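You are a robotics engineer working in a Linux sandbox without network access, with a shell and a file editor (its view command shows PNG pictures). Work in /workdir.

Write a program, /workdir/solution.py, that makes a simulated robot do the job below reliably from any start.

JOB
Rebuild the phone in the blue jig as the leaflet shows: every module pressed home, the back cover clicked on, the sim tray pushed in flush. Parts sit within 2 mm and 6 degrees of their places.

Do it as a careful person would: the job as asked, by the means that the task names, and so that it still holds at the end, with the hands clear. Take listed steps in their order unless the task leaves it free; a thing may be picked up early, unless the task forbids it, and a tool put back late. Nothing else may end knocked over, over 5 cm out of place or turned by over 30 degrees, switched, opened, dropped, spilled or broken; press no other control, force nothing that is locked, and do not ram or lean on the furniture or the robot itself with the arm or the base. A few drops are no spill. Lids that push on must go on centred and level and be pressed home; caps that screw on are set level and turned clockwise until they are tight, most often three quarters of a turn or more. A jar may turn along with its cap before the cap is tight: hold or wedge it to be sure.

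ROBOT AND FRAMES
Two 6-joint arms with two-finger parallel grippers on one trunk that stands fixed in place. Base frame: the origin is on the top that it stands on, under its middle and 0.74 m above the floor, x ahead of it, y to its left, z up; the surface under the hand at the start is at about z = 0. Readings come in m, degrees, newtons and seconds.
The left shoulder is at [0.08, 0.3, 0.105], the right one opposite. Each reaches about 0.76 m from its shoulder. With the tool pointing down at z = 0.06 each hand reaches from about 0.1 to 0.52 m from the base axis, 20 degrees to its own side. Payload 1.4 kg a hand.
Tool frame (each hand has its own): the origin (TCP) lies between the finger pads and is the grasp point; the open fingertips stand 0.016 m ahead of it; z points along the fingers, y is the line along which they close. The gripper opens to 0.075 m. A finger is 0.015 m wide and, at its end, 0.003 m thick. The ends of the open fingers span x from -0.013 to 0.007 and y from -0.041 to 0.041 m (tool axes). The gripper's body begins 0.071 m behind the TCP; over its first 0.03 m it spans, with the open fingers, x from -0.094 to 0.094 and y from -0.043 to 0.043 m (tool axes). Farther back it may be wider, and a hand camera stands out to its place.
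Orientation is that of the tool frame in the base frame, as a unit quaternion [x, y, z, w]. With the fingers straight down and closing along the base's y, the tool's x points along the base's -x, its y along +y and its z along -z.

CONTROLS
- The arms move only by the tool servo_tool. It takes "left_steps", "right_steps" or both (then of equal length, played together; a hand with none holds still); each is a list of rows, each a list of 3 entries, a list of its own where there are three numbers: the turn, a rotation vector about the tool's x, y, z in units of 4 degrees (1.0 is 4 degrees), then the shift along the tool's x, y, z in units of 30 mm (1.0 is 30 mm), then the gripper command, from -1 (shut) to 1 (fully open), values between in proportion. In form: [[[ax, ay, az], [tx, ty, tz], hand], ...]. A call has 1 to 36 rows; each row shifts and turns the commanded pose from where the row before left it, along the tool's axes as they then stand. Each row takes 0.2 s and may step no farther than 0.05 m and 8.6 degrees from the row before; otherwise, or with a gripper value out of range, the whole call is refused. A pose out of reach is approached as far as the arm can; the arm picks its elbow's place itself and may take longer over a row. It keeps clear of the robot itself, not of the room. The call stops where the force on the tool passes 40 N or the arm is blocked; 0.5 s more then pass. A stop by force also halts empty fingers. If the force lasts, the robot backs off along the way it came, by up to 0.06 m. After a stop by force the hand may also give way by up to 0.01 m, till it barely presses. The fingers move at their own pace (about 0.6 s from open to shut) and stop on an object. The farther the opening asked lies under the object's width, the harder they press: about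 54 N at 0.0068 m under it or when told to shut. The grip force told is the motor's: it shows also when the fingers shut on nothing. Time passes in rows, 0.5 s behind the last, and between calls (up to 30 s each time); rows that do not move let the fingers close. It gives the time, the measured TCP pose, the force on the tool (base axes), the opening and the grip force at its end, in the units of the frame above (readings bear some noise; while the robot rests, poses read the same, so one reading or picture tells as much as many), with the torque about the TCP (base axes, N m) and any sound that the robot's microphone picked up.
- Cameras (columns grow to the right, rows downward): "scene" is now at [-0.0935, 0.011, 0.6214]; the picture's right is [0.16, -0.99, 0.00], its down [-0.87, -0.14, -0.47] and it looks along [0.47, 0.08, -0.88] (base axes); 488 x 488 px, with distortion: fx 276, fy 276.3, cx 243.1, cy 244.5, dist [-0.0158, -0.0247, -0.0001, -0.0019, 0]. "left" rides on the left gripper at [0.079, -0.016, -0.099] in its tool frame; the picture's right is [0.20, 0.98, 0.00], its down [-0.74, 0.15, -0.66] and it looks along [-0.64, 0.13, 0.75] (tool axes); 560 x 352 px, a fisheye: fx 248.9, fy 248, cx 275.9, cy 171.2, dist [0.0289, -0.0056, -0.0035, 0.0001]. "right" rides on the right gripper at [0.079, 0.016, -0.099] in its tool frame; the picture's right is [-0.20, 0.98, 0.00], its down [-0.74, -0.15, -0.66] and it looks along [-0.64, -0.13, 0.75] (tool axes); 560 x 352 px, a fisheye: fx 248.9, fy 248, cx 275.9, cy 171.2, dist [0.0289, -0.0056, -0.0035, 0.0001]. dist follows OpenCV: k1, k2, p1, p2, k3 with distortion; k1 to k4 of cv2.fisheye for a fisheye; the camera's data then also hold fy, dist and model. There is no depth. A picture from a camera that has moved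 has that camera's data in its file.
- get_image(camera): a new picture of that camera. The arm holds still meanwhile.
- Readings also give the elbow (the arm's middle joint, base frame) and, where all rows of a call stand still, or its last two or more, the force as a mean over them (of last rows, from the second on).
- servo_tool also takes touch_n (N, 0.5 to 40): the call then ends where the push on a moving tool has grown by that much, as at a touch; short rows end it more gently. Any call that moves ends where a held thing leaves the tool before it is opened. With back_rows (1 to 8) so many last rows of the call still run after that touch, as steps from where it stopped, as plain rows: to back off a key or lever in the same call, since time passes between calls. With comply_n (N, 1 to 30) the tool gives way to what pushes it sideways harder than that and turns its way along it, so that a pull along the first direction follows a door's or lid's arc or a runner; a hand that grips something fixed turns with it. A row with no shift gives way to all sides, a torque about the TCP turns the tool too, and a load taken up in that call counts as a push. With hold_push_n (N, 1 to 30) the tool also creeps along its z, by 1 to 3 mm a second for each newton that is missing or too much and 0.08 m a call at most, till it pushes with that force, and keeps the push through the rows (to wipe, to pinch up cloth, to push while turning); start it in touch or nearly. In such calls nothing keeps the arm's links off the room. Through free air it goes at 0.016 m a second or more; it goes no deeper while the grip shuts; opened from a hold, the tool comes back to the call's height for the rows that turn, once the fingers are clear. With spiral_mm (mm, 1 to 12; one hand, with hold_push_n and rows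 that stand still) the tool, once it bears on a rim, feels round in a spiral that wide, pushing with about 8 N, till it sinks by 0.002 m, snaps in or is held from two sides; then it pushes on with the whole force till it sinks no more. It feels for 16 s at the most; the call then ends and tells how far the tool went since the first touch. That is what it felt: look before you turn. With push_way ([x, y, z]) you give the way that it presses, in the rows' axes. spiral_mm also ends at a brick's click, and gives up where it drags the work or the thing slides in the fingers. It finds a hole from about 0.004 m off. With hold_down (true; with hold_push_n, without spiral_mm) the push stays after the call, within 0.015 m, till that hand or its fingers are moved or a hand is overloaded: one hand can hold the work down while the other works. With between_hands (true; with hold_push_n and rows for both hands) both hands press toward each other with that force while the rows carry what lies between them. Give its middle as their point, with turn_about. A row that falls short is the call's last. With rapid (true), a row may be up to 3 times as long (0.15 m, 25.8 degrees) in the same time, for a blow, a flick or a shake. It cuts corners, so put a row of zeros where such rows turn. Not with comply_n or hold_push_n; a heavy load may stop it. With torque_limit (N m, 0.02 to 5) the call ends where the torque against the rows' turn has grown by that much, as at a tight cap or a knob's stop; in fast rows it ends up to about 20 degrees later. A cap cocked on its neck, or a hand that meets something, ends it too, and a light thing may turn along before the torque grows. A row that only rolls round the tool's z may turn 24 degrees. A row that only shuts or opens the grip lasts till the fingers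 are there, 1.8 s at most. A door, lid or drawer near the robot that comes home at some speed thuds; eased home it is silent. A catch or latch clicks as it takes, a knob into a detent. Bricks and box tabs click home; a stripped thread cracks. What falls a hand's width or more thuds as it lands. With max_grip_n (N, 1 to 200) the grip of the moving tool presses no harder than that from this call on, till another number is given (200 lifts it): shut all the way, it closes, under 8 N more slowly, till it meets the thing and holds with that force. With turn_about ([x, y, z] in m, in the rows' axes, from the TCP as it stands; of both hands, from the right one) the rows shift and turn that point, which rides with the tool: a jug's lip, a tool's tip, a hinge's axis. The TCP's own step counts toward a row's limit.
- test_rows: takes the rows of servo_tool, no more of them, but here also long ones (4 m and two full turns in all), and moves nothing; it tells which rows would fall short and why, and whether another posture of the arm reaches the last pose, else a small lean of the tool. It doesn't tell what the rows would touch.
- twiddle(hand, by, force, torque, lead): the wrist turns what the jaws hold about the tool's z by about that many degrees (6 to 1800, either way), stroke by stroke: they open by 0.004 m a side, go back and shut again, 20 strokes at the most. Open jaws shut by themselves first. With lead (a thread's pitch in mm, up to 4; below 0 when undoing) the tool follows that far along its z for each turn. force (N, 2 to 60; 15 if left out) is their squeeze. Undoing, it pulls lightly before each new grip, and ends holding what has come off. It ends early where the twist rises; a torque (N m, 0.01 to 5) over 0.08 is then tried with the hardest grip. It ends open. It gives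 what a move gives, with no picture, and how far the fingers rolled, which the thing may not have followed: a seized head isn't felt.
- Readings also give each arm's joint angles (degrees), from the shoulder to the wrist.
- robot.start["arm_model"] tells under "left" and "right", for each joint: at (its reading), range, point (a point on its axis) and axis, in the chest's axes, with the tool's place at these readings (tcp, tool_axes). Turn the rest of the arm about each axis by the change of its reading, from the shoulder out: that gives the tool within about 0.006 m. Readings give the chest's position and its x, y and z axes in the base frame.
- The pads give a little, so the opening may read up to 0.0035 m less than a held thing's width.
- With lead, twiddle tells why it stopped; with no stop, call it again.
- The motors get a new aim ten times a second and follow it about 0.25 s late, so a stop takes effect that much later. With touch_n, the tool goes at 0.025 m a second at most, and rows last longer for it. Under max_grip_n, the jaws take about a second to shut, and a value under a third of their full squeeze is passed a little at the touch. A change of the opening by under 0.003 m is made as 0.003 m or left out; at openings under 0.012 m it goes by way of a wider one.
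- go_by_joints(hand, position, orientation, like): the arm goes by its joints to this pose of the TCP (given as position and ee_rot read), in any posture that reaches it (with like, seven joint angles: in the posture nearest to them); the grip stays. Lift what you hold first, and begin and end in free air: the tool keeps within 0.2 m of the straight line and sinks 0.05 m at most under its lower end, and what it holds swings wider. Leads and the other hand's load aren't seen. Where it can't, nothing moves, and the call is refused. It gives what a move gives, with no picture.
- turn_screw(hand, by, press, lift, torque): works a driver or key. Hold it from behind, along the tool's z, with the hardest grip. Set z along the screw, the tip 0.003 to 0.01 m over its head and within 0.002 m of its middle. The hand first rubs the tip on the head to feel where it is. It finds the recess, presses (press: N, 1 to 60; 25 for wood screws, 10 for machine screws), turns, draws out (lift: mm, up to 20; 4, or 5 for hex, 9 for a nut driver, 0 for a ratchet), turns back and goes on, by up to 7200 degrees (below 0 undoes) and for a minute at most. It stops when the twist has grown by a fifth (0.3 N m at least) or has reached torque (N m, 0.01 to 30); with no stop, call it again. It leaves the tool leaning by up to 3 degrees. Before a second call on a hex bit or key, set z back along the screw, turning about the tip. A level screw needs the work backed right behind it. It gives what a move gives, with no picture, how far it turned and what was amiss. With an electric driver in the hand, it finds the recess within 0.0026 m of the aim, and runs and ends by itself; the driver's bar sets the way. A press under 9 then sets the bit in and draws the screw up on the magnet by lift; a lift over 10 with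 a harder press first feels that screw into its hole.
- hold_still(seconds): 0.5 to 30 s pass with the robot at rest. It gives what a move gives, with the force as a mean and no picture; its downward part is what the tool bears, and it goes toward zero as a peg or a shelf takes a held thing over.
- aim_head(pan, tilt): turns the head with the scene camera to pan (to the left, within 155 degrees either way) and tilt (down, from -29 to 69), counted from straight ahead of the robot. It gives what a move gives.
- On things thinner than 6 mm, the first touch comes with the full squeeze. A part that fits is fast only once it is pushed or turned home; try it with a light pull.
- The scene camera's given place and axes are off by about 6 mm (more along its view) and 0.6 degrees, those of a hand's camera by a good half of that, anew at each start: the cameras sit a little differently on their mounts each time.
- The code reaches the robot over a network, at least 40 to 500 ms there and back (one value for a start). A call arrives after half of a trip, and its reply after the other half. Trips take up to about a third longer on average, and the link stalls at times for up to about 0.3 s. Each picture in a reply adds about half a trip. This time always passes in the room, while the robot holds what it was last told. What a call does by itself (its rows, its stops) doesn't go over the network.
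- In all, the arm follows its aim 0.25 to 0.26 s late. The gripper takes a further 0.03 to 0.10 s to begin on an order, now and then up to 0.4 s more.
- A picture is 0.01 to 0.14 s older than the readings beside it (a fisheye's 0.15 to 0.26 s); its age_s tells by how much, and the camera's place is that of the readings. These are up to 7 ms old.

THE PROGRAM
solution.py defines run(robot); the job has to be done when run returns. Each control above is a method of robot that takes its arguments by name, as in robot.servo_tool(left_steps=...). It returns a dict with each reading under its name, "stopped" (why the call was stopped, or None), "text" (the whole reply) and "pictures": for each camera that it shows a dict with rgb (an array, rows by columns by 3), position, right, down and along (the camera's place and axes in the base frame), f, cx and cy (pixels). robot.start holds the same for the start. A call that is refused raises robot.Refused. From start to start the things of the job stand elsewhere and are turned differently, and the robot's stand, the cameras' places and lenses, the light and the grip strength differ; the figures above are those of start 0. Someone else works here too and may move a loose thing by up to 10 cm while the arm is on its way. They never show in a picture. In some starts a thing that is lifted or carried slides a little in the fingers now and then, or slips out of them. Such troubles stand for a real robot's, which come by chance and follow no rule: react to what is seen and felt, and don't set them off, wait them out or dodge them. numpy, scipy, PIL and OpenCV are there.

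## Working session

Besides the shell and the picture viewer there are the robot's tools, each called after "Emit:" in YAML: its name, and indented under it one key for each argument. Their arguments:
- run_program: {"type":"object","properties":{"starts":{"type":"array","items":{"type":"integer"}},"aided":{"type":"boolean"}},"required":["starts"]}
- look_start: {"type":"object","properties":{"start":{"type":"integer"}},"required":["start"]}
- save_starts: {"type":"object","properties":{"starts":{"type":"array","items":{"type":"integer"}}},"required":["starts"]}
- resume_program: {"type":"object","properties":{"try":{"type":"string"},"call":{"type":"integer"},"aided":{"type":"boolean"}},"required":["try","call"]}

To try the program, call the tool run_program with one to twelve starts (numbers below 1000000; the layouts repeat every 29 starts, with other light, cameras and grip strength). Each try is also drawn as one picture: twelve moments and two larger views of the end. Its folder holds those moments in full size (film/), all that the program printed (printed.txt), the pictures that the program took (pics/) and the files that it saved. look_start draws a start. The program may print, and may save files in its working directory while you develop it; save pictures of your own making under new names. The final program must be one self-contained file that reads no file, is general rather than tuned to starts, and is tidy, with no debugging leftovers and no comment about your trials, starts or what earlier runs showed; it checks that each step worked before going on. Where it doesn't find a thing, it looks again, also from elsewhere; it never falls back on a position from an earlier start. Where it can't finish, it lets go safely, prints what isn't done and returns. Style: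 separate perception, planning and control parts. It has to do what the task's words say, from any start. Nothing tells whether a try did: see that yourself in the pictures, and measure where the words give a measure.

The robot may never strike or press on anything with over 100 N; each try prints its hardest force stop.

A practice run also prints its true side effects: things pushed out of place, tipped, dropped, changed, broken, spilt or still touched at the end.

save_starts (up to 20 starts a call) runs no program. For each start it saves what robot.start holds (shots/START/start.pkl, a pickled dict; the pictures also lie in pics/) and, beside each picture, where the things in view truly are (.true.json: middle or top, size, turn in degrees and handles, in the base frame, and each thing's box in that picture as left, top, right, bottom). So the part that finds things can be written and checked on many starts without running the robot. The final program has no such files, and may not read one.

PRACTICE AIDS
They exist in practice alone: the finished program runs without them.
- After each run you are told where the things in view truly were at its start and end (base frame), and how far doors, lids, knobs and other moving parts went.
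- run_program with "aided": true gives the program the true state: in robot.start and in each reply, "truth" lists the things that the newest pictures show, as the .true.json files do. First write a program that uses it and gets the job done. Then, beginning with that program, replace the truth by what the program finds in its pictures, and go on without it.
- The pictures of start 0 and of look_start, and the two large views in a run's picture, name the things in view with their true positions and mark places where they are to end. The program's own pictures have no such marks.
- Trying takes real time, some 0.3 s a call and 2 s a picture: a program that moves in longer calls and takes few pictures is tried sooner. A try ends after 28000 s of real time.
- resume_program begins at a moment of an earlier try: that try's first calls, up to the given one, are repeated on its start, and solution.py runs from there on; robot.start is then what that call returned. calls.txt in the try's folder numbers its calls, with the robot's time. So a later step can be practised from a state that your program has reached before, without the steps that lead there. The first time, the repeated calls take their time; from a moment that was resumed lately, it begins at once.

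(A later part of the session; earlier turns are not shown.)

```bash
cd /workdir && cat src/c_vision.py src/d_search.py
```

```text
# ----------------------------------------------------------------------------
# Perception: cameras, drawing of models, and fitting them to pictures.
# ----------------------------------------------------------------------------

class Lens:
    """Projection of one camera, with a table of rays, several to a pixel."""

    FINE = 2

    def __init__(self, picture):
        self.focal = np.array([picture["f"], picture["fy"]], float)
        self.centre = np.array([picture["cx"], picture["cy"]], float)
        self.dist = np.array(picture["dist"], float)
        self.fisheye = picture["model"] == "fisheye"
        self.height, self.width = picture["rgb"].shape[:2]
        n = self.FINE
        row, column = np.mgrid[:self.height * n, :self.width * n]
        fine = np.stack([column + (row % n + 0.5) / n, row + (n - 0.5 - column % n) / n], -1) / n - 0.5
        self.fine_rays = np.ascontiguousarray(np.moveaxis(self.rays(fine), -1, 0), np.float32)
        self.pixel_rays = self.rays(np.stack(np.mgrid[:self.height, :self.width][::-1], -1))
        self.usable = self.pixel_rays[..., 2] > np.cos(np.radians(60))

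    def _bend(self, flat):
        """Distorted image coordinates of ideal ones."""
        r2 = (flat ** 2).sum(-1, keepdims=True)
        if self.fisheye:
            return flat * (1 + r2 * np.polyval(self.dist[::-1], r2))
        k1, k2, p1, p2, k3 = self.dist
        x, y = flat[..., :1], flat[..., 1:]
        skew = np.concatenate([2 * p1 * x * y + p2 * (r2 + 2 * x * x),
                               2 * p2 * x * y + p1 * (r2 + 2 * y * y)], -1)
        return flat * (1 + r2 * np.polyval([k3, k2, k1], r2)) + skew

    def project(self, points):
        """Pixels of points given in the camera's axes."""
        if self.fisheye:
            off_axis = np.maximum(np.linalg.norm(points[..., :2], axis=-1, keepdims=True), 1e-9)
            flat = points[..., :2] / off_axis * np.minimum(np.arctan2(off_axis, points[..., 2:]), 1.6)
        else:
            flat = np.clip(points[..., :2] / np.maximum(points[..., 2:], 1e-3), -1.1, 1.1)
        return self._bend(flat) * self.focal + self.centre

    def rays(self, pixels):
        """Unit directions of pixels, in the camera's axes."""
        bent = (np.asarray(pixels, float) - self.centre) / self.focal
        flat = bent.copy()
        for _ in range(6):
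            flat += bent - self._bend(flat)
        size = np.maximum(np.linalg.norm(flat, axis=-1, keepdims=True), 1e-9)
        angle = size if self.fisheye else np.arctan(size)
        return np.concatenate([flat / size * np.sin(angle), np.cos(angle)], -1)


@dataclass
class Body:
    """A model in a camera's view. `freedom` is how far it may be off (shift and
    turn in its own axes, about `pivot`); None holds it. A `mask` only hides."""
    solids: list
    pose: np.ndarray
    freedom: tuple = None
    pivot: tuple = (0, 0, 0)
    mask: bool = False
    covariance: np.ndarray = None
    match: float = 0.0
    evidence: float = 0.0
    pixels: int = 0


def window_of(lens, bodies, margin):
    """The part of the picture that holds these bodies, as a pair of slices."""
    pixels = np.vstack([lens.project(carry(body.pose, solid.cage))
                        for body in bodies for solid in body.solids])
    size = (lens.width, lens.height)
    low = np.clip(pixels.min(0) - margin, 0, size).astype(int)
    high = np.clip(pixels.max(0) + margin + 1, 0, size).astype(int)
    return slice(low[1], high[1]), slice(low[0], high[0])


class Drawing:
    """Bodies ray-cast into a window. Faces of a body that have one colour and
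    one direction form a patch; patch 0 is the background."""

    def __init__(self, lens, bodies, window):
        n = lens.FINE
        rows, columns = window
        rays = lens.fine_rays[:, rows.start * n:rows.stop * n, columns.start * n:columns.stop * n]
        self.shape = rows.stop - rows.start, columns.stop - columns.start
        self.fine = n
        self.nearness = np.zeros(rays.shape[1:], np.float32)
        self.patch = np.zeros(rays.shape[1:], np.int32)
        patches = {(-1, "table", 0, 0, 1): 0}
        corner = np.array([columns.start, rows.start])
        for index, body in enumerate(bodies):
            eye = inverse(body.pose)[:3, 3]
            cages = lens.project(carry(body.pose, np.vstack([solid.cage for solid in body.solids])))
            starts = np.cumsum([0] + [len(solid.cage) for solid in body.solids[:-1]])
            lows = np.maximum((np.minimum.reduceat(cages, starts) - corner - 1) * n, 0).astype(int)
            highs = np.maximum((np.maximum.reduceat(cages, starts) - corner + 2) * n, 0).astype(int)
            for solid, low, high in zip(body.solids, lows, highs):
                area = slice(low[1], high[1]), slice(low[0], high[0])
                gap = solid.offsets - solid.normals @ eye
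                front = gap < 0
                if self.patch[area].size == 0 or not front.any():
                    continue
                slopes = solid.normals @ body.pose[:3, :3].T / np.where(abs(gap) < 1e-6, 1e-6, gap)[:, None]
                local = rays[(slice(None),) + area]
                entries = np.tensordot(slopes[front].astype(np.float32), local, 1)
                exits = np.tensordot(slopes[~front].astype(np.float32), local, 1)
                enter, leave, present = entries.min(0), exits.max(0), self.nearness[area]
                if solid.floor is None:
                    hit = enter > np.maximum(leave, present)
                    normals, face, depth = solid.normals[front], entries[:, hit].argmin(0), enter
                else:
                    hit = (enter > present) & (leave < present)
                    normals, face, depth = -solid.normals[~front], exits[:, hit].argmax(0), leave
                keys = [(index, solid.floor if solid.floor and normal[2] > 0.99 else solid.colour,
                         *np.round(normal * 1.2).astype(int).tolist()) for normal in normals]
                present[hit] = depth[hit]
                self.patch[area][hit] = np.array([patches.setdefault(key, len(patches)) for key in keys])[face]
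        self.keys = list(patches)
        self.owner = np.array([key[0] for key in patches])
        self.colours = np.array([np.multiply(COLOURS[key[1]], 1.0 if key[4] > 0 else 0.6) for key in patches])

    def coarse(self, fine_map):
        return cv2.resize(fine_map.astype(np.float32), self.shape[::-1], interpolation=cv2.INTER_AREA)

    def paint(self, colours=None):
        return self.coarse((self.colours if colours is None else colours).astype(np.float32)[self.patch])

    def share(self, indices):
        """How much of each pixel shows one of these bodies."""
        return self.coarse(np.isin(self.owner, indices)[self.patch])

    def cover(self):
        """Sparse matrix: how much of each pixel shows each patch."""
        height, width = self.shape
        n = self.fine
        patches = self.patch.reshape(height, n, width, n).transpose(0, 2, 1, 3).ravel()
        matrix = sparse.csr_matrix((np.full(patches.size, 1 / n ** 2), patches,
                                    np.arange(0, patches.size + 1, n * n)), (height * width, len(self.owner)))
        matrix.sum_duplicates()
        return matrix

    def foremost(self, reach):
        """Nearness and body of the nearest surface within reach of each pixel."""
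        nearness = self.nearness[::self.fine, ::self.fine]
        owner = self.owner[self.patch[::self.fine, ::self.fine]]
        code = np.floor(nearness * 1e7) * 16 + owner + 1
        code = cv2.dilate(code, np.ones((2 * reach + 1,) * 2, np.uint8))
        return code // 16 / 1e7, (code % 16).astype(int) - 1


def soften(image, sigma):
    return cv2.GaussianBlur(image, (0, 0), sigma, borderType=cv2.BORDER_REPLICATE)


def grow(mask, reach):
    return cv2.dilate(mask.astype(np.uint8), np.ones((2 * reach + 1,) * 2, np.uint8)) > 0


def image_flow(lens, body, points):
    """Pixels that points of a body move per mm of its shift and degree of its turn."""
    pivot = body.pose @ pose(body.pivot)
    axes, lever = pivot[:3, :3].T, points - pivot[:3, 3]
    motions = [np.broadcast_to(axis, points.shape) for axis in axes]
    motions += [np.radians(np.cross(axis, lever)) for axis in axes]
    here = lens.project(points)
    return np.stack([(lens.project(points + 0.01 * motion) - here) / 0.01 for motion in motions], -1)


def visible_area(lens, drawing, bodies, window, reach):
    hidden = drawing.share([i for i, body in enumerate(bodies) if body.mask]) > 0
    return lens.usable[window] & ~grow(hidden, reach)


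def texture(image, scale, reach=3.0):
    """Local contrasts of brightness and hue, at a reduced size."""
    logarithm = np.log(image + 20)
    grey = logarithm.mean(-1, keepdims=True)
    mixed = (0.6 * grey + 1.6 * (logarithm - grey)).astype(np.float32)
    if scale > 1:
        height, width = mixed.shape[0] // scale, mixed.shape[1] // scale
        mixed = cv2.resize(mixed[:height * scale, :width * scale], (width, height), interpolation=cv2.INTER_AREA)
    return soften(mixed, 0.6) - soften(mixed, reach)


def align_body(lens, image, bodies, body, reach, scale):
    """Rough alignment from up to `reach` pixels off: small tiles of the drawing are
    matched all around their places, and the pose that suits most of them is taken."""
    half, radius = 5, int(np.ceil(reach / scale))
    window = window_of(lens, [body], (half + 2) * scale)
    window = tuple(slice(part.start // scale * scale, part.stop // scale * scale) for part in window)
    if min(part.stop - part.start for part in window) < (2 * half + 2) * scale:
        return 0.0
    drawing = Drawing(lens, [other for other in bodies if not other.mask], window)
    index = [other is body for other in bodies if not other.mask].index(True)
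    drawn = texture(drawing.paint(), scale)
    border = radius + half
    seen = cv2.copyMakeBorder(texture(image, scale), *[border] * 4, cv2.BORDER_CONSTANT)
    nearness, owner = (layer[scale // 2::scale, scale // 2::scale] for layer in drawing.foremost(2 * scale))
    clear = visible_area(lens, Drawing(lens, bodies, window), bodies, window, 3 * scale)
    strength = np.linalg.norm(np.stack(np.gradient(drawn, axis=(0, 1)), -1), axis=(2, 3))
    strength *= (owner == index) & clear[scale // 2::scale, scale // 2::scale]
    spots = np.argwhere(strength[half:-half, half:-half] > 0.04) + half
    if len(spots) < 12:
        return 0.0
    spots = spots[np.random.default_rng(0).permutation(len(spots))[:160]]
    origin = np.array([window[0].start, window[1].start]) // scale
    scores = []
    for row, column in spots:
        tile = drawn[row - half:row + half + 1, column - half:column + half + 1]
        top, left = origin + (row, column)
        area = seen[top:top + 2 * border + 1, left:left + 2 * border + 1]
        power = cv2.boxFilter((area ** 2).sum(-1), -1, tile.shape[:2], normalize=False)[half:-half, half:-half]
        own = (tile ** 2).sum()
        scores.append(cv2.matchTemplate(area, tile, cv2.TM_CCORR) / np.sqrt(own * (power + 0.15 * own)))
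    scores = np.array(scores).reshape(len(spots), -1)
    liking = np.exp(9 * (scores - 0.5)) + 0.3
    shifts = np.stack(np.mgrid[-radius:radius + 1, -radius:radius + 1][::-1], -1).reshape(-1, 2).astype(float)
    pixels = (spots + origin)[:, ::-1] * scale + (scale - 1) / 2
    flow = image_flow(lens, body, lens.rays(pixels) / nearness[tuple(spots.T)][:, None]) / scale
    stiffness = np.diag(1 / np.square(body.freedom))
    gain = np.linalg.solve(np.einsum("pia,pib->ab", flow, flow) / len(spots) + 0.02 * stiffness, flow.mean(0).T)
    votes = soften(np.log(liking).mean(0).reshape(2 * radius + 1, -1), 1.2).ravel()
    step = gain @ shifts[np.argmax(votes - 0.01 * np.einsum("si,ai,ab,bj,sj->s", shifts, gain, stiffness, gain, shifts))]
    for width in (4, 3, 3, 2, 2, 2, 1.4, 1.4, 1.4, 1, 1, 1, 1):
        apart = shifts - (flow @ step)[:, None]
        belief = liking * np.exp(-(apart ** 2).sum(-1) / (2 * width ** 2))
        belief /= belief.sum(1, keepdims=True) + 1e-9
        mean = np.einsum("ps,psi->pi", belief, apart)
        scatter = (apart * belief[..., None]).transpose(0, 2, 1) @ apart - mean[:, :, None] * mean[:, None]
        values, vectors = np.linalg.eigh(np.eye(2) - scatter / width ** 2)
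        firmness = vectors * values.clip(0.25, 1)[:, None] @ vectors.transpose(0, 2, 1)
        trust = 0.2 / width ** 2
        information = trust * np.einsum("pia,pij,pjb->ab", flow, firmness, flow) + stiffness
        step = step + np.linalg.solve(information, trust * np.einsum("pia,pi->a", flow, mean) - stiffness @ step)
    body.pose = body.pose @ pose(body.pivot) @ pose(step[:3], step[3:]) @ inverse(pose(body.pivot))
    return float((belief * scores).sum(1).mean())


class Comparison:
    """A drawing set against the picture. The patches' colours, a slowly changing
    light and the sharpness are fitted first, so that only the geometry is left to differ."""

    BLUR = 0.7
    LIGHT_REACH = 5.0
    COLOUR_TRUST = 0.6

    def __init__(self, lens, image, bodies, window):
        self.drawing = drawing = Drawing(lens, bodies, window)
        self.seen = image[window]
        prior = soften(drawing.paint(), self.BLUR)
        seams = (cv2.morphologyEx(drawing.patch.astype(np.float32), cv2.MORPH_GRADIENT, np.ones((3, 3), np.uint8)) > 0)
        self.valid = visible_area(lens, drawing, bodies, window, 3) & grow(drawing.coarse(seams) > 0, 2)
        model = self._fit_colours(prior)
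        self.slope = np.stack(np.gradient(model, axis=(1, 0)), -1)
        crispness = model - soften(model, 0.9)
        amount = ((self.seen - model) * crispness)[self.valid].sum() / ((crispness[self.valid] ** 2).sum() + 1)
        self.model = model + np.clip(amount, -1.0, 1.0) * crispness
        self.error = self.seen - self.model
        contrast = cv2.dilate(np.linalg.norm(self.slope, axis=(2, 3)), np.ones((3, 3), np.uint8))
        self.weight = self.valid / (50 + (0.2 * contrast) ** 2 + soften((self.error ** 2).sum(-1), 0.8))

    def _fit_colours(self, prior):
        drawing, used = self.drawing, self.valid.ravel()
        gain = (self.seen[self.valid].sum(0) + 1) / (prior[self.valid].sum(0) + 1)
        expected = drawing.colours * gain
        taps = cv2.getGaussianKernel(5, self.BLUR).ravel()
        height, width = drawing.shape
        down, across = (sparse.diags(taps, np.arange(-2, 3), (size, size)) for size in drawing.shape)
        cover = (sparse.kron(down, sparse.eye(width), "csr")[used] @
                 (sparse.kron(sparse.eye(height), across, "csr") @ drawing.cover()))
        cover = sparse.diags(1 / np.asarray(cover.sum(1)).ravel()) @ cover
        normal = (cover.T @ cover).toarray() + self.COLOUR_TRUST * np.eye(len(expected))
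        weight = self.valid[..., None].astype(np.float32)
        brightness = soften(self.seen * weight, self.LIGHT_REACH) + 0.5
        self.light = np.ones_like(prior)
        for _ in range(3):
            target = (self.seen / self.light)[self.valid]
            self.colours = np.linalg.solve(normal, cover.T @ target + self.COLOUR_TRUST * expected).clip(1)
            model = soften(drawing.paint(self.colours), self.BLUR)
            self.light = brightness / (soften(model * weight, self.LIGHT_REACH) + 0.5)
        return model * self.light


def fit_bodies(lens, image, bodies, rounds=4, focus=None):
    """Fine alignment: move the free bodies until their drawing agrees with the picture."""
    free = [(i, body, body.pose.copy()) for i, body in enumerate(bodies) if body.freedom is not None]
    for _ in range(rounds):
        window = window_of(lens, focus or [body for _, body, _ in free], 5)
        if min(part.stop - part.start for part in window) < 8:
            return
        state = Comparison(lens, image, bodies, window)
        nearness, owner = state.drawing.foremost(3)
        seen_slope = np.stack(np.gradient(state.seen, axis=(1, 0)), -1)
        largest = 0.0
        for index, body, start in free:
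            mine = (owner == index) & state.valid
            flow = image_flow(lens, body, lens.pixel_rays[window][mine] / nearness[mine, None])
            change = -(state.slope[mine] @ flow)
            weighted = change * state.weight[mine, None, None] / 4
            information = np.einsum("pca,pcb->ab", weighted, change)
            pull = np.einsum("pca,pc->a", weighted, state.error[mine])
            stiffness = 1 / np.square(body.freedom)
            pivot = body.pose @ pose(body.pivot)
            offset = twist_of(inverse(start @ pose(body.pivot)) @ pivot)
            covariance = np.linalg.inv(information + np.diag(stiffness))
            step = covariance @ (1.3 * pull - stiffness * offset)
            body.pose = pivot @ pose(step[:3], step[3:]) @ inverse(pose(body.pivot))
            body.covariance = covariance
            body.pixels = int(mine.sum())
            body.match = float((seen_slope[mine] * state.slope[mine]).sum() /
                               (np.linalg.norm(seen_slope[mine]) * np.linalg.norm(state.slope[mine]) + 1e-9))
            largest = max(largest, np.sqrt(np.square(flow @ step).sum() / max(body.pixels, 1)))
        if largest < 0.04:
            return


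def weigh_evidence(lens, image, bodies, body):
    """How much better the picture agrees with the models' own colours with this body than without."""
    window = window_of(lens, [body], 8)
    if min(part.stop - part.start for part in window) < 8:
        return 0.0
    drawings = [Drawing(lens, group, window) for group in (bodies, [other for other in bodies if other is not body])]
    area = grow(drawings[0].share([[other is body for other in bodies].index(True)]) > 0.5, 2)
    area &= visible_area(lens, drawings[0], bodies, window, 1)
    if area.sum() < 40:
        return 0.0
    seen, *drawn = (texture(picture, 1, 4.0)[area].ravel()
                    for picture in [image[window]] + [soften(drawing.paint(), 0.7) for drawing in drawings])
    present, absent = (seen @ one / (np.linalg.norm(seen) * np.linalg.norm(one) + 1e-9) for one in drawn)
    return float(present - max(absent, 0))


def camera_pose(picture):
    """Where a picture says that its camera was."""
    result = np.eye(4)
    result[:3, :3] = Rotation.from_matrix(np.c_[picture["right"], picture["down"], picture["along"]]).as_matrix()
    result[:3, 3] = np.multiply(picture["position"], 1000)
    return result


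def top_view(lens, image, camera, area, height, cell):
    """The picture laid onto a level plane: rows run along y, columns along x."""
    x, y = np.meshgrid(np.arange(area[0], area[1], cell), np.arange(area[2], area[3], cell))
    points = carry(inverse(camera), np.stack([x, y, np.full(x.shape, height)], -1))
    pixels = lens.project(points).astype(np.float32)
    inside = cv2.remap(lens.usable.astype(np.uint8), pixels, None, cv2.INTER_NEAREST) * (points[..., 2] > 0)
    return cv2.remap(image, pixels, None, cv2.INTER_LINEAR, borderMode=cv2.BORDER_REPLICATE), inside > 0, pixels


def top_drawing(solids, cell):
    """A model seen from straight above, in the layout of `top_view`, and where it has features."""
    radius = max(np.linalg.norm(solid.points[:, :2], axis=1).max() for solid in solids)
    half, distance = int(radius / cell) + 6, 5000.0
    lens = Lens({"f": distance / cell, "fy": distance / cell, "cx": half, "cy": half, "dist": np.zeros(5),
                 "model": "plain", "rgb": np.empty((2 * half + 1, 2 * half + 1))})
    drawing = Drawing(lens, [Body(solids, pose((0, 0, distance), (180, 0, 0)))], (slice(0, 2 * half + 1),) * 2)
    return drawing.paint()[::-1], grow(drawing.share([0])[::-1] > 0, 3)


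def propose_places(lens, image, camera, solids, area, height, cell, count):
    """Likeliest places (x, y, yaw) of a model lying level in an area, best first."""
    drawn, outline = top_drawing(solids, cell)
    half = len(drawn) // 2
    wider = np.add(area, np.multiply([-1, 1, -1, 1], half * cell))
    seen, inside, _ = top_view(lens, image, camera, wider, height, cell)
    seen, drawn = texture(seen, 1, 6.0) * inside[..., None], texture(drawn, 1, 6.0) * outline[..., None]
    energy, own = (seen ** 2).sum(-1), (drawn ** 2).sum()
    yaws = np.linspace(-180, 180, 4 * max(6, half // 2), endpoint=False)
    scores = []
    for yaw in yaws:
        turn = cv2.getRotationMatrix2D((half, half), -yaw, 1)
        tile, shape = (cv2.warpAffine(layer, turn, outline.shape) for layer in (drawn, outline.astype(np.float32)))
        power = cv2.matchTemplate(energy, shape, cv2.TM_CCORR).clip(0)
        scores.append(cv2.matchTemplate(seen, tile, cv2.TM_CCORR) / np.sqrt(own * (power + 0.2 * own)))
    scores, places, near = np.array(scores), [], max(2, half // 4)
    for _ in range(count):
        turn, row, column = np.unravel_index(scores.argmax(), scores.shape)
        places.append((area[0] + column * cell, area[2] + row * cell, yaws[turn], scores.max()))
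        scores[abs(wrap(yaws - yaws[turn])) < 50, max(row - near, 0):row + near, max(column - near, 0):column + near] = -1
    return places
```

```bash
cd /workdir && cat src/e_estimate.py src/f_scene.py
```

```text
# ----------------------------------------------------------------------------
# Perception: where the arms and the fixtures truly are.
# ----------------------------------------------------------------------------

class Chain:
    """The joints of one arm, as the robot describes them. Works on stacks of angles."""

    ELBOW_UP = (0, 20, 95, 65, 90, 0)

    def __init__(self, model, chest):
        self.used = np.linalg.norm(model["axis"], axis=1) > 0.5
        self.at, self.limits = (np.array(model[key], float)[self.used] for key in ("at", "range"))
        self.points = (np.array(model["point"])[self.used] + chest) * 1000
        self.axes = np.array(model["axis"])[self.used]
        self.axes /= np.linalg.norm(self.axes, axis=1, keepdims=True)
        self.screws = np.zeros((6, 4, 4))
        self.screws[:, :3, :3] = np.cross(np.eye(3), self.axes[:, None])
        self.screws[:, :3, 3] = np.cross(self.points, self.axes)
        self.tool = np.eye(4)
        self.tool[:3, :3] = Rotation.from_matrix(np.transpose(model["tool_axes"])).as_matrix()
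        self.tool[:3, 3] = np.add(model["tcp"], chest) * 1000
        self.roll_centre = pose(carry(inverse(self.tool), self.points[5]) * (1, 1, 0))

    def links(self, angles):
        frames = [np.broadcast_to(np.eye(4), np.shape(angles)[:-1] + (4, 4))]
        for screw, turn in zip(self.screws, np.moveaxis(np.radians(angles - self.at), -1, 0)[..., None, None]):
            frames.append(frames[-1] @ (np.eye(4) + np.sin(turn) * screw + (1 - np.cos(turn)) * (screw @ screw)))
        return frames

    def forward(self, angles):
        return self.links(angles)[-1] @ self.tool

    def solve(self, goals, seed=None):
        """Angles that put the tool at the goals, limits aside; nan where there are none."""
        shape, goals = np.shape(goals)[:-2], np.reshape(goals, (-1, 4, 4))
        angles = np.zeros((len(goals), 6)) + (self.ELBOW_UP if seed is None else seed)
        if seed is None:
            reach = goals[:, :3, 3] - self.points[0]
            angles[:, 0] = self.axes[0, 2] * np.degrees(np.arctan2(reach[:, 1], reach[:, 0]))
            left = turn_of(np.linalg.inv(self.forward(angles)) @ goals)
            angles[:, 5] = left @ self.tool[:3, :3].T @ self.axes[5]
        for _ in range(20):
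            frames = self.links(angles)
            tool = frames[-1] @ self.tool
            error = np.c_[goals[:, :3, 3] - tool[:, :3, 3], turn_of(goals @ np.linalg.inv(tool))]
            if abs(error).max() < 1e-4:
                break
            columns = []
            for frame, point, axis in zip(frames, self.points, self.axes):
                axis, lever = frame[:, :3, :3] @ axis, tool[:, :3, 3] - (frame @ [*point, 1])[:, :3]
                columns.append(np.c_[np.radians(np.cross(axis, lever)), axis])
            slope = np.stack(columns, 1)
            step = np.linalg.solve(slope @ slope.transpose(0, 2, 1) + 1e-4 * np.eye(6), slope @ error[..., None])[..., 0]
            angles += step / np.maximum(abs(step).max(1, keepdims=True) / 25, 1)
        angles[abs(error).max(1) > 0.05] = np.nan
        return wrap(angles).reshape(shape + (6,))

    def room(self, angles):
        """Degrees to the nearest joint limit."""
        return np.nan_to_num(np.minimum(angles - self.limits[:, 0], self.limits[:, 1] - angles).min(-1), nan=-180)


class Estimate:
    """Kalman filter over the arms' errors and the fixtures' places. An arm has joint
    offsets, a shifted foot, a shifted tip, and play that changes with each move."""

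    ARM_DOUBT = np.r_[[1.5] * 3, [2.5] * 3, 3, 3, 3, 0.8, 0.8, 0.3, 1.5, 1.5, 1.5, 0.4, 0.4, 0.4]
    PLAY = np.array([0.5, 0.5, 0.3, 0.18, 0.18, 0.18])
    MOST_SURPRISE = 8.0

    def __init__(self, chains):
        self.chains = chains
        things = [*FIXTURES, *(part.name for part in LEAFLET_ORDER)]
        sizes = {**dict.fromkeys(chains, 24), **dict.fromkeys(things, 4)}
        ends = np.cumsum(list(sizes.values()))
        self.slots = {name: np.arange(end - size, end) for (name, size), end in zip(sizes.items(), ends)}
        self.state = np.zeros(ends[-1])
        self.covariance = np.diag(np.r_[np.tile(np.r_[self.ARM_DOUBT, self.PLAY], len(chains)), np.ones(4 * len(things))] ** 2)

    def put(self, fixture, place, doubt=10.0):
        """Start anew with a fixture at a place that is known to some mm."""
        slot = self.slots[fixture]
        self.state[slot] = place[0, 3], place[1, 3], 0, yaw_of(place)
        self.covariance[slot] = self.covariance[:, slot] = 0
        self.covariance[slot, slot] = np.square([doubt, doubt, 0.3, 2.5])

    def place(self, fixture, state=None):
        return flat_pose(*(self.state if state is None else state)[self.slots[fixture]])

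    def _errors(self, side, state=None):
        offsets, foot, tip, play = (self.state if state is None else state)[self.slots[side]].reshape(4, 6)
        base = pose(self.chains[side].points[0])
        return offsets, base @ pose(foot[:3], foot[3:]) @ inverse(base), TIP_IN_TOOL @ pose(*(tip + play).reshape(2, 3))

    def tip(self, side, angles, state=None):
        """True pose of the fingertips at these joint readings."""
        offsets, foot, tip = self._errors(side, state)
        return foot @ self.chains[side].forward(angles + offsets) @ tip

    def angles(self, side, tips):
        """Joint readings at which the fingertips truly are at these poses."""
        offsets, foot, tip = self._errors(side)
        return self.chains[side].solve(inverse(foot) @ np.asarray(tips) @ inverse(tip)) - offsets

    def stir(self, side, distance):
        """A move of this length renews the play, the more the longer it is."""
        play, kept = self.slots[side][-6:], np.exp(-(distance / 40) ** 2)
        self.state[play] *= kept
        self.covariance[play] *= kept
        self.covariance[:, play] *= kept
        self.covariance[play, play] += max(1 - kept ** 2, 0.5) * self.PLAY ** 2

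    def _linearise(self, side, angles, fixture, seen):
        def misfit(state):
            return twist_of(inverse(self.tip(side, angles, state)) @ self.place(fixture, state) @ seen)
        error, slope = misfit(self.state), np.zeros((6, len(self.state)))
        for index in np.r_[self.slots[side], self.slots[fixture]]:
            slope[:, index] = (misfit(self.state + 0.01 * (np.arange(len(self.state)) == index)) - error) / 0.01
        return error, slope

    def doubt(self, side, angles, fixture):
        """Standard deviations of the tip's shift and turn relative to a fixture."""
        _, slope = self._linearise(side, angles, fixture, inverse(self.place(fixture)) @ self.tip(side, angles))
        return np.sqrt(np.diag(slope @ self.covariance @ slope.T))

    def observe(self, side, angles, fixture, seen, noise):
        """Take in the tip's pose in a fixture's frame, with its covariance in the tip's axes.
        A pose far from the expected one means that the fixture has moved."""
        error, slope = self._linearise(side, angles, fixture, seen)
        surprise = np.sqrt(error @ np.linalg.solve(slope @ self.covariance @ slope.T + noise, error))
        self.surprise = surprise  # dev
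        if surprise > self.MOST_SURPRISE:
            self.put(fixture, self.place(fixture))
        before = self.state.copy()
        for _ in range(2):
            error, slope = self._linearise(side, angles, fixture, seen)
            error += slope @ (before - self.state)
            gain = self.covariance @ slope.T @ np.linalg.inv(slope @ self.covariance @ slope.T + noise)
            self.state = before - gain @ error
        self.covariance -= gain @ slope @ self.covariance
        self.covariance = (self.covariance + self.covariance.T) / 2


# ----------------------------------------------------------------------------
# Perception: what lies where.
# ----------------------------------------------------------------------------

WORK_AREA = (40, 600, -450, 500)
CELL = 4
SEARCH_RADIUS = 130.0

# How far a part may be off in a look: shift and turn in its own axes.
LYING = (1.5, 1.5, 0.02, 0.05, 0.05, 4)
LANDED = (1.5, 1.5, 0.5, 3, 3, 5)
TUMBLED = (3, 3, 1, 10, 10, 10)
SLIDING = (3, 0.3, 0.1, 0.3, 1, 1)
HELD = (1.5, 0.1, 0.3, 0.2, 3, 0.3)  # in the tip's axes


@dataclass
class Whereabouts:
    """A part's pose on its `holder`: a fixture, a hand, or, where it lies loose, itself.
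    It is `astray` where it has come to lie by chance."""
    holder: str
    pose: np.ndarray
    astray: bool = False


@dataclass
class Sighting:
    """What a look showed: whether it found the fixture, and the part's pose on its holder if it found that."""
    fixture: bool
    part: np.ndarray = None


def square(centre, radius):
    return np.repeat(centre[:2], 2) + (-radius, radius, -radius, radius)


def cell_values(chart, places):
    """What a chart of the work area's cells holds at some places."""
    cells = ((places[..., :2] - WORK_AREA[::2]) / CELL).round().astype(int).clip(0, np.subtract(chart.shape[::-1], 1))
    return chart[cells[..., 1], cells[..., 0]]


def least_turned(part, place, like):
    """Of the poses in which a part looks the same, the one most like another."""
    turn = yaw_of(inverse(place) @ like)
    return place @ flat_pose(0, 0, 0, turn - wrap(turn, part.symmetry))


def alike(part, place, other, shift, turn):
    """Whether two poses of a part differ by less than a shift and a turn."""
    apart = twist_of(inverse(other) @ least_turned(part, place, other))
    return np.linalg.norm(apart[:3]) < shift and np.linalg.norm(apart[3:]) < turn


def come_to_rest(part, place, eye, relief):
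    """One camera cannot tell near from far: slide a pose along the line of sight
    until the part bears on what is under it. Where it can lie level there, it does."""
    ray = (place[:3, 3] - eye) / (eye[2] - place[2, 3])
    sinks = np.arange(-20, 20, 0.2)
    for frame in (flat_pose(*place[:3, 3], yaw_of(place)), place):
        points = carry(frame, part.sole) + sinks[:, None, None] * ray
        gaps = points[..., 2] - relief(points.reshape(-1, 3)).reshape(len(sinks), -1)
        free = gaps.min(1) > 0
        touches = np.flatnonzero(free[:-1] & ~free[1:])
        if len(touches) == 0:
            return place
        touch = touches[abs(sinks[touches]).argmin()]
        bearing = part.sole[gaps[touch] < 0.5, :2]
        if frame is place or len(bearing) and (bearing.min(0) < -2).all() and (bearing.max(0) > 2).all():
            return pose(sinks[touch] * ray) @ frame


class Scene:
    GOOD_MATCH = 0.58

    def __init__(self, robot, estimate):
        self.robot, self.estimate = robot, estimate
        self.lens = Lens(robot.start["pictures"]["scene"])
        self.parts = {part: Whereabouts(part.rest, flat_pose(*part.post[:2], POST_TOP)) if part.rest else
                      Whereabouts(part.name, np.eye(4)) for part in LEAFLET_ORDER}
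        self.head_turn = 0
        self.from_afar = {}

    def solids_of(self, fixture, without=None):
        return FIXTURES.get(fixture, []) + [solid for part, where in self.parts.items()
                                            if where.holder == fixture and part is not without
                                            for solid in moved(part.solids, where.pose)]

    def place_of(self, part):
        return self.estimate.place(self.parts[part].holder) @ self.parts[part].pose

    def surroundings(self, part):
        """Solids and place of everything that is known to be on the table, a part aside."""
        names = [*FIXTURES, *(other.name for other, where in self.parts.items()
                              if where.holder == other.name and other is not part)]
        return [(self.solids_of(name, part), self.estimate.place(name)) for name in names]

    def relief(self, part):
        """A function that tells how high a part's surroundings are under some points."""
        groups = self.surroundings(part)
        return lambda points: np.max([surface(solids, carry(inverse(place), points)[:, :2]) for solids, place in groups], 0)

    def note(self, part, place, doubt=3.0):
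        """Record that a part lies astray at a place."""
        for holder, solids in FIXTURES.items():
            if (abs((inverse(self.estimate.place(holder)) @ place)[:2, 3]) < solids[0].cage[-1, :2] + 10).all():
                break
        else:
            holder = part.name
            self.estimate.put(holder, place, doubt)
            self.from_afar.pop(holder, None)
        self.parts[part] = Whereabouts(holder, inverse(self.estimate.place(holder)) @ place, True)

    def follow(self, part, seen, eye):
        """Take in a measured pose of a part on its holder. A part on its post is held to be
        exactly in place unless it is clearly not."""
        where = self.parts[part]
        if where.astray and where.holder in FIXTURES:
            holder = self.estimate.place(where.holder)
            seen = inverse(holder) @ come_to_rest(part, holder @ seen, eye, self.relief(part))
        if where.astray or not alike(part, seen, where.pose, 1.2, 7):
            where.pose = least_turned(part, seen, where.pose)

    def overview(self, turn=0):
        """A picture from the scene camera, with the head turned so far from where it began."""
        if turn != self.head_turn:
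            pan, tilt = self.robot.start["head pan, tilt"]
            self.robot.aim_head(pan=pan + turn, tilt=tilt)
            self.head_turn = turn
        return self.robot.get_image(camera="scene")["pictures"]["scene"]

    def bare_table(self, picture):
        """Which cells of the work area show nothing but the table in a picture of the scene camera."""
        seen, inside, _ = top_view(self.lens, picture["rgb"].astype(np.float32), camera_pose(picture), WORK_AREA, 0, CELL)
        hue = np.log(soften(seen, 0.8) + 20)
        hue -= hue.mean(-1, keepdims=True)
        return inside & (np.linalg.norm(hue - np.median(hue[inside], 0), axis=-1) < 0.13)

    def find_from_afar(self, picture, solids, before=None):
        """Where a large thing stands in a picture of the scene camera, if it shows: near where it
        stood `before`, or anywhere. Unlike its likeness on the leaflet, it has bare table around it."""
        area = WORK_AREA if before is None else square(before[:3, 3], SEARCH_RADIUS)
        image, camera, bare = picture["rgb"].astype(np.float32), camera_pose(picture), self.bare_table(picture)
        height = np.median([solid.points[:, 2].mean() for solid in solids])
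        around = np.pad(rounded(*np.ptp(solids[0].points, axis=0)[:2] + 36, 30, 8), ((0, 0), (0, 1)))
        found = []
        for x, y, yaw, score in propose_places(self.lens, image, camera, solids, area, min(height, 16), 3, 3):
            if score > 0.3 and cell_values(bare, carry(flat_pose(x, y, 0, yaw), around)).mean() > 0.25:
                body = Body(solids, inverse(camera) @ flat_pose(x, y, 0, yaw), (8, 8, 0.5, 0.1, 0.1, 5))
                align_body(self.lens, image, [body], body, 5, 1)
                fit_bodies(self.lens, image, [body], 5)
                log("afar", round(score, 2), round(body.match, 2), (camera @ body.pose)[:2, 3].round())
                if body.match > 0.7:
                    unturned = before is not None and abs(wrap(yaw - yaw_of(before))) < 60
                    found.append((score + body.match + 0.1 * unturned, camera @ body.pose))
        return max(found, key=lambda entry: entry[0])[1] if found else None

    def survey(self, picture, names):
        """Look for large things in a picture of the scene camera, and start anew with those
        that have moved since the last time. Returns the ones that do not show."""
        missing = []
        for name in names:
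            before = self.from_afar.pop(name, None)
            place = self.find_from_afar(picture, self.solids_of(name), before)
            if place is None:
                missing.append(name)
                continue
            if before is None or (abs(twist_of(inverse(before) @ place)) > (4, 4, 9, 9, 9, 2)).any():
                self.estimate.put(name, place)
            self.from_afar[name] = place
        return missing

    def clearance(self, picture, part):
        """A function that tells how far table places are from everything but this part."""
        bare = self.bare_table(picture)
        cells = np.stack(np.mgrid[:bare.shape[0], :bare.shape[1]][::-1], -1) * CELL + WORK_AREA[::2]

        def covered(place, size):
            return (abs((cells - place[:2, 3]) @ place[:2, :2]) < np.divide(size, 2)).all(-1)

        bare |= covered(self.place_of(part), part.size[:2] + 30)
        for name, solids in FIXTURES.items():
            bare &= ~covered(self.estimate.place(name), np.ptp(solids[0].points, axis=0)[:2])
        distance = cv2.distanceTransform(np.pad(bare, 1).astype(np.uint8), cv2.DIST_L2, 5)[1:-1, 1:-1] * CELL
        return lambda places: cell_values(distance, places)

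    def calibrate(self, hand, image):
        """Find the open fingers in a picture of their own camera."""
        fingers = Body(finger_solids(hand.opening), hand.mount, (5, 5, 5, 0.3, 0.3, 0.3), (0, 0, -10))
        palm = Body(PALM, hand.mount, mask=True)
        for reach, scale in ((24, 2), (6, 1)):
            align_body(hand.lens, image, [fingers, palm], fingers, reach, scale)
            palm.pose = fingers.pose
        fit_bodies(hand.lens, image, [fingers, palm], 8)
        if fingers.match > 0.75:
            hand.mount = fingers.pose
        return fingers.match > 0.75

    def _orient(self, hand, image, fixture, part, expected=True):
        """Fit a fixture to a hand's picture, and learn from that where the hand is. A part on it
        or in the hand is drawn where it is `expected`. Returns the fixture, the fingers and that part."""
        place, where = self.estimate.place(fixture), self.parts.get(part)
        apart = part is not None and fixture != part.name
        doubt = self.estimate.doubt(hand.side, hand.angles, fixture)
        shift, turn = max(2.0, 2 * doubt[:3].max()), max(1.0, 2 * doubt[3:].max())
        anchor = Body(self.solids_of(fixture, part if apart else None), inverse(hand.camera) @ place,
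                      (shift,) * 3 + (turn,) * 3, (inverse(place) @ hand.tip)[:3, 3])
        bodies = [anchor, Body(finger_solids(hand.opening, 0.3) + PALM, hand.mount, mask=True)]
        if apart and expected and where.holder == hand.side:
            bodies.append(Body(part.solids, hand.mount @ where.pose))
        for reach, scale in ((60, 3), (16, 2), (6, 1))[0 if shift > 9 else 1 if shift > 3 else 2:]:
            align_body(hand.lens, image, bodies, anchor, reach, scale)
        if apart and expected and where.holder == fixture:
            bodies.append(Body(part.solids, anchor.pose @ where.pose))
        fit_bodies(hand.lens, image, bodies, 5)
        if anchor.match > self.GOOD_MATCH:
            seen = inverse(anchor.pose) @ hand.mount
            axes = np.kron(np.eye(2), seen[:3, :3])
            noise = 9 * axes.T @ anchor.covariance @ axes + 0.04 ** 2 * np.eye(6)
            self.estimate.observe(hand.side, hand.angles, fixture, seen, noise)
        anchor.freedom = None
        self.last = image, bodies  # dev
        return bodies

    def _measure(self, hand, image, bodies, subject):
        """Fit one body among others to a hand's picture. Returns whether it is there."""
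        if min(subject.freedom[:2]) > 2:
            align_body(hand.lens, image, bodies, subject, 7, 1)
        fit_bodies(hand.lens, image, bodies, 6)
        subject.evidence = weigh_evidence(hand.lens, image, bodies, subject)
        return subject.match > 0.45 and subject.evidence > 0.1

    def look(self, hand, fixture, part=None, freedom=None):
        """Take a picture with a hand's camera, learn from it where the hand is relative to
        a fixture, and measure a part that is on that fixture or in the hand."""
        image = hand.picture()
        bodies = self._orient(hand, image, fixture, part)
        sighting = Sighting(bodies[0].match > self.GOOD_MATCH)
        if len(bodies) > 2:
            where, subject = self.parts[part], bodies[2]
            holder = hand.mount if where.holder == hand.side else bodies[0].pose
            subject.pose, subject.freedom = holder @ where.pose, freedom
            if self._measure(hand, image, bodies, subject):
                sighting.part = inverse(holder) @ subject.pose
        elif sighting.fixture and part is not None:
            sighting.part = self.parts[part].pose
        return sighting

    def search(self, hand, part, centre):
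        """Where a part lies face up near a place in a picture of a hand's camera, if it shows."""
        image = hand.picture()
        nearest = min(FIXTURES, key=lambda name: np.linalg.norm(self.estimate.place(name)[:2, 3] - centre[:2]))
        fingers = self._orient(hand, image, nearest, part, False)[1]
        camera, relief = hand.camera, self.relief(part)
        known = [Body(solids, inverse(camera) @ place) for solids, place in self.surroundings(part)] + [fingers]
        drawn = Drawing(hand.lens, known, (slice(0, hand.lens.height), slice(0, hand.lens.width))).paint()
        strange = (image + 20) * ((np.float32(COLOURS["table"]) + 20) / (soften(drawn, 0.8) + 20)) ** 0.7 - 20
        area = square(centre, SEARCH_RADIUS)
        cell = np.clip(part.size.max() / 30, 0.8, 2.5)
        found = []
        for ground in (3, DECK):
            for x, y, yaw, _ in propose_places(hand.lens, strange, camera, part.solids, area, ground + part.top, cell, 5):
                place = come_to_rest(part, flat_pose(x, y, ground, yaw), camera[:3, 3], relief)
                if abs(place[2, 3] - ground) < 16 and place[2, 3] <= DECK + 8:
                    subject = Body(part.solids, inverse(camera) @ place, TUMBLED)
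                    if self._measure(hand, image, known + [subject], subject):
                        found.append(subject)
        log("search", [(round(body.match, 2), round(body.evidence, 2), (camera @ body.pose)[:3, 3].round(), round(yaw_of(camera @ body.pose)), round(tilt_of(camera @ body.pose))) for body in found])
        found = [body for body in found if body.match > 0.6 and body.match + body.evidence > 1.0]
        if not found:
            return None
        best = max(found, key=lambda body: body.match + body.evidence)
        return come_to_rest(part, camera @ best.pose, camera[:3, 3], relief)
```

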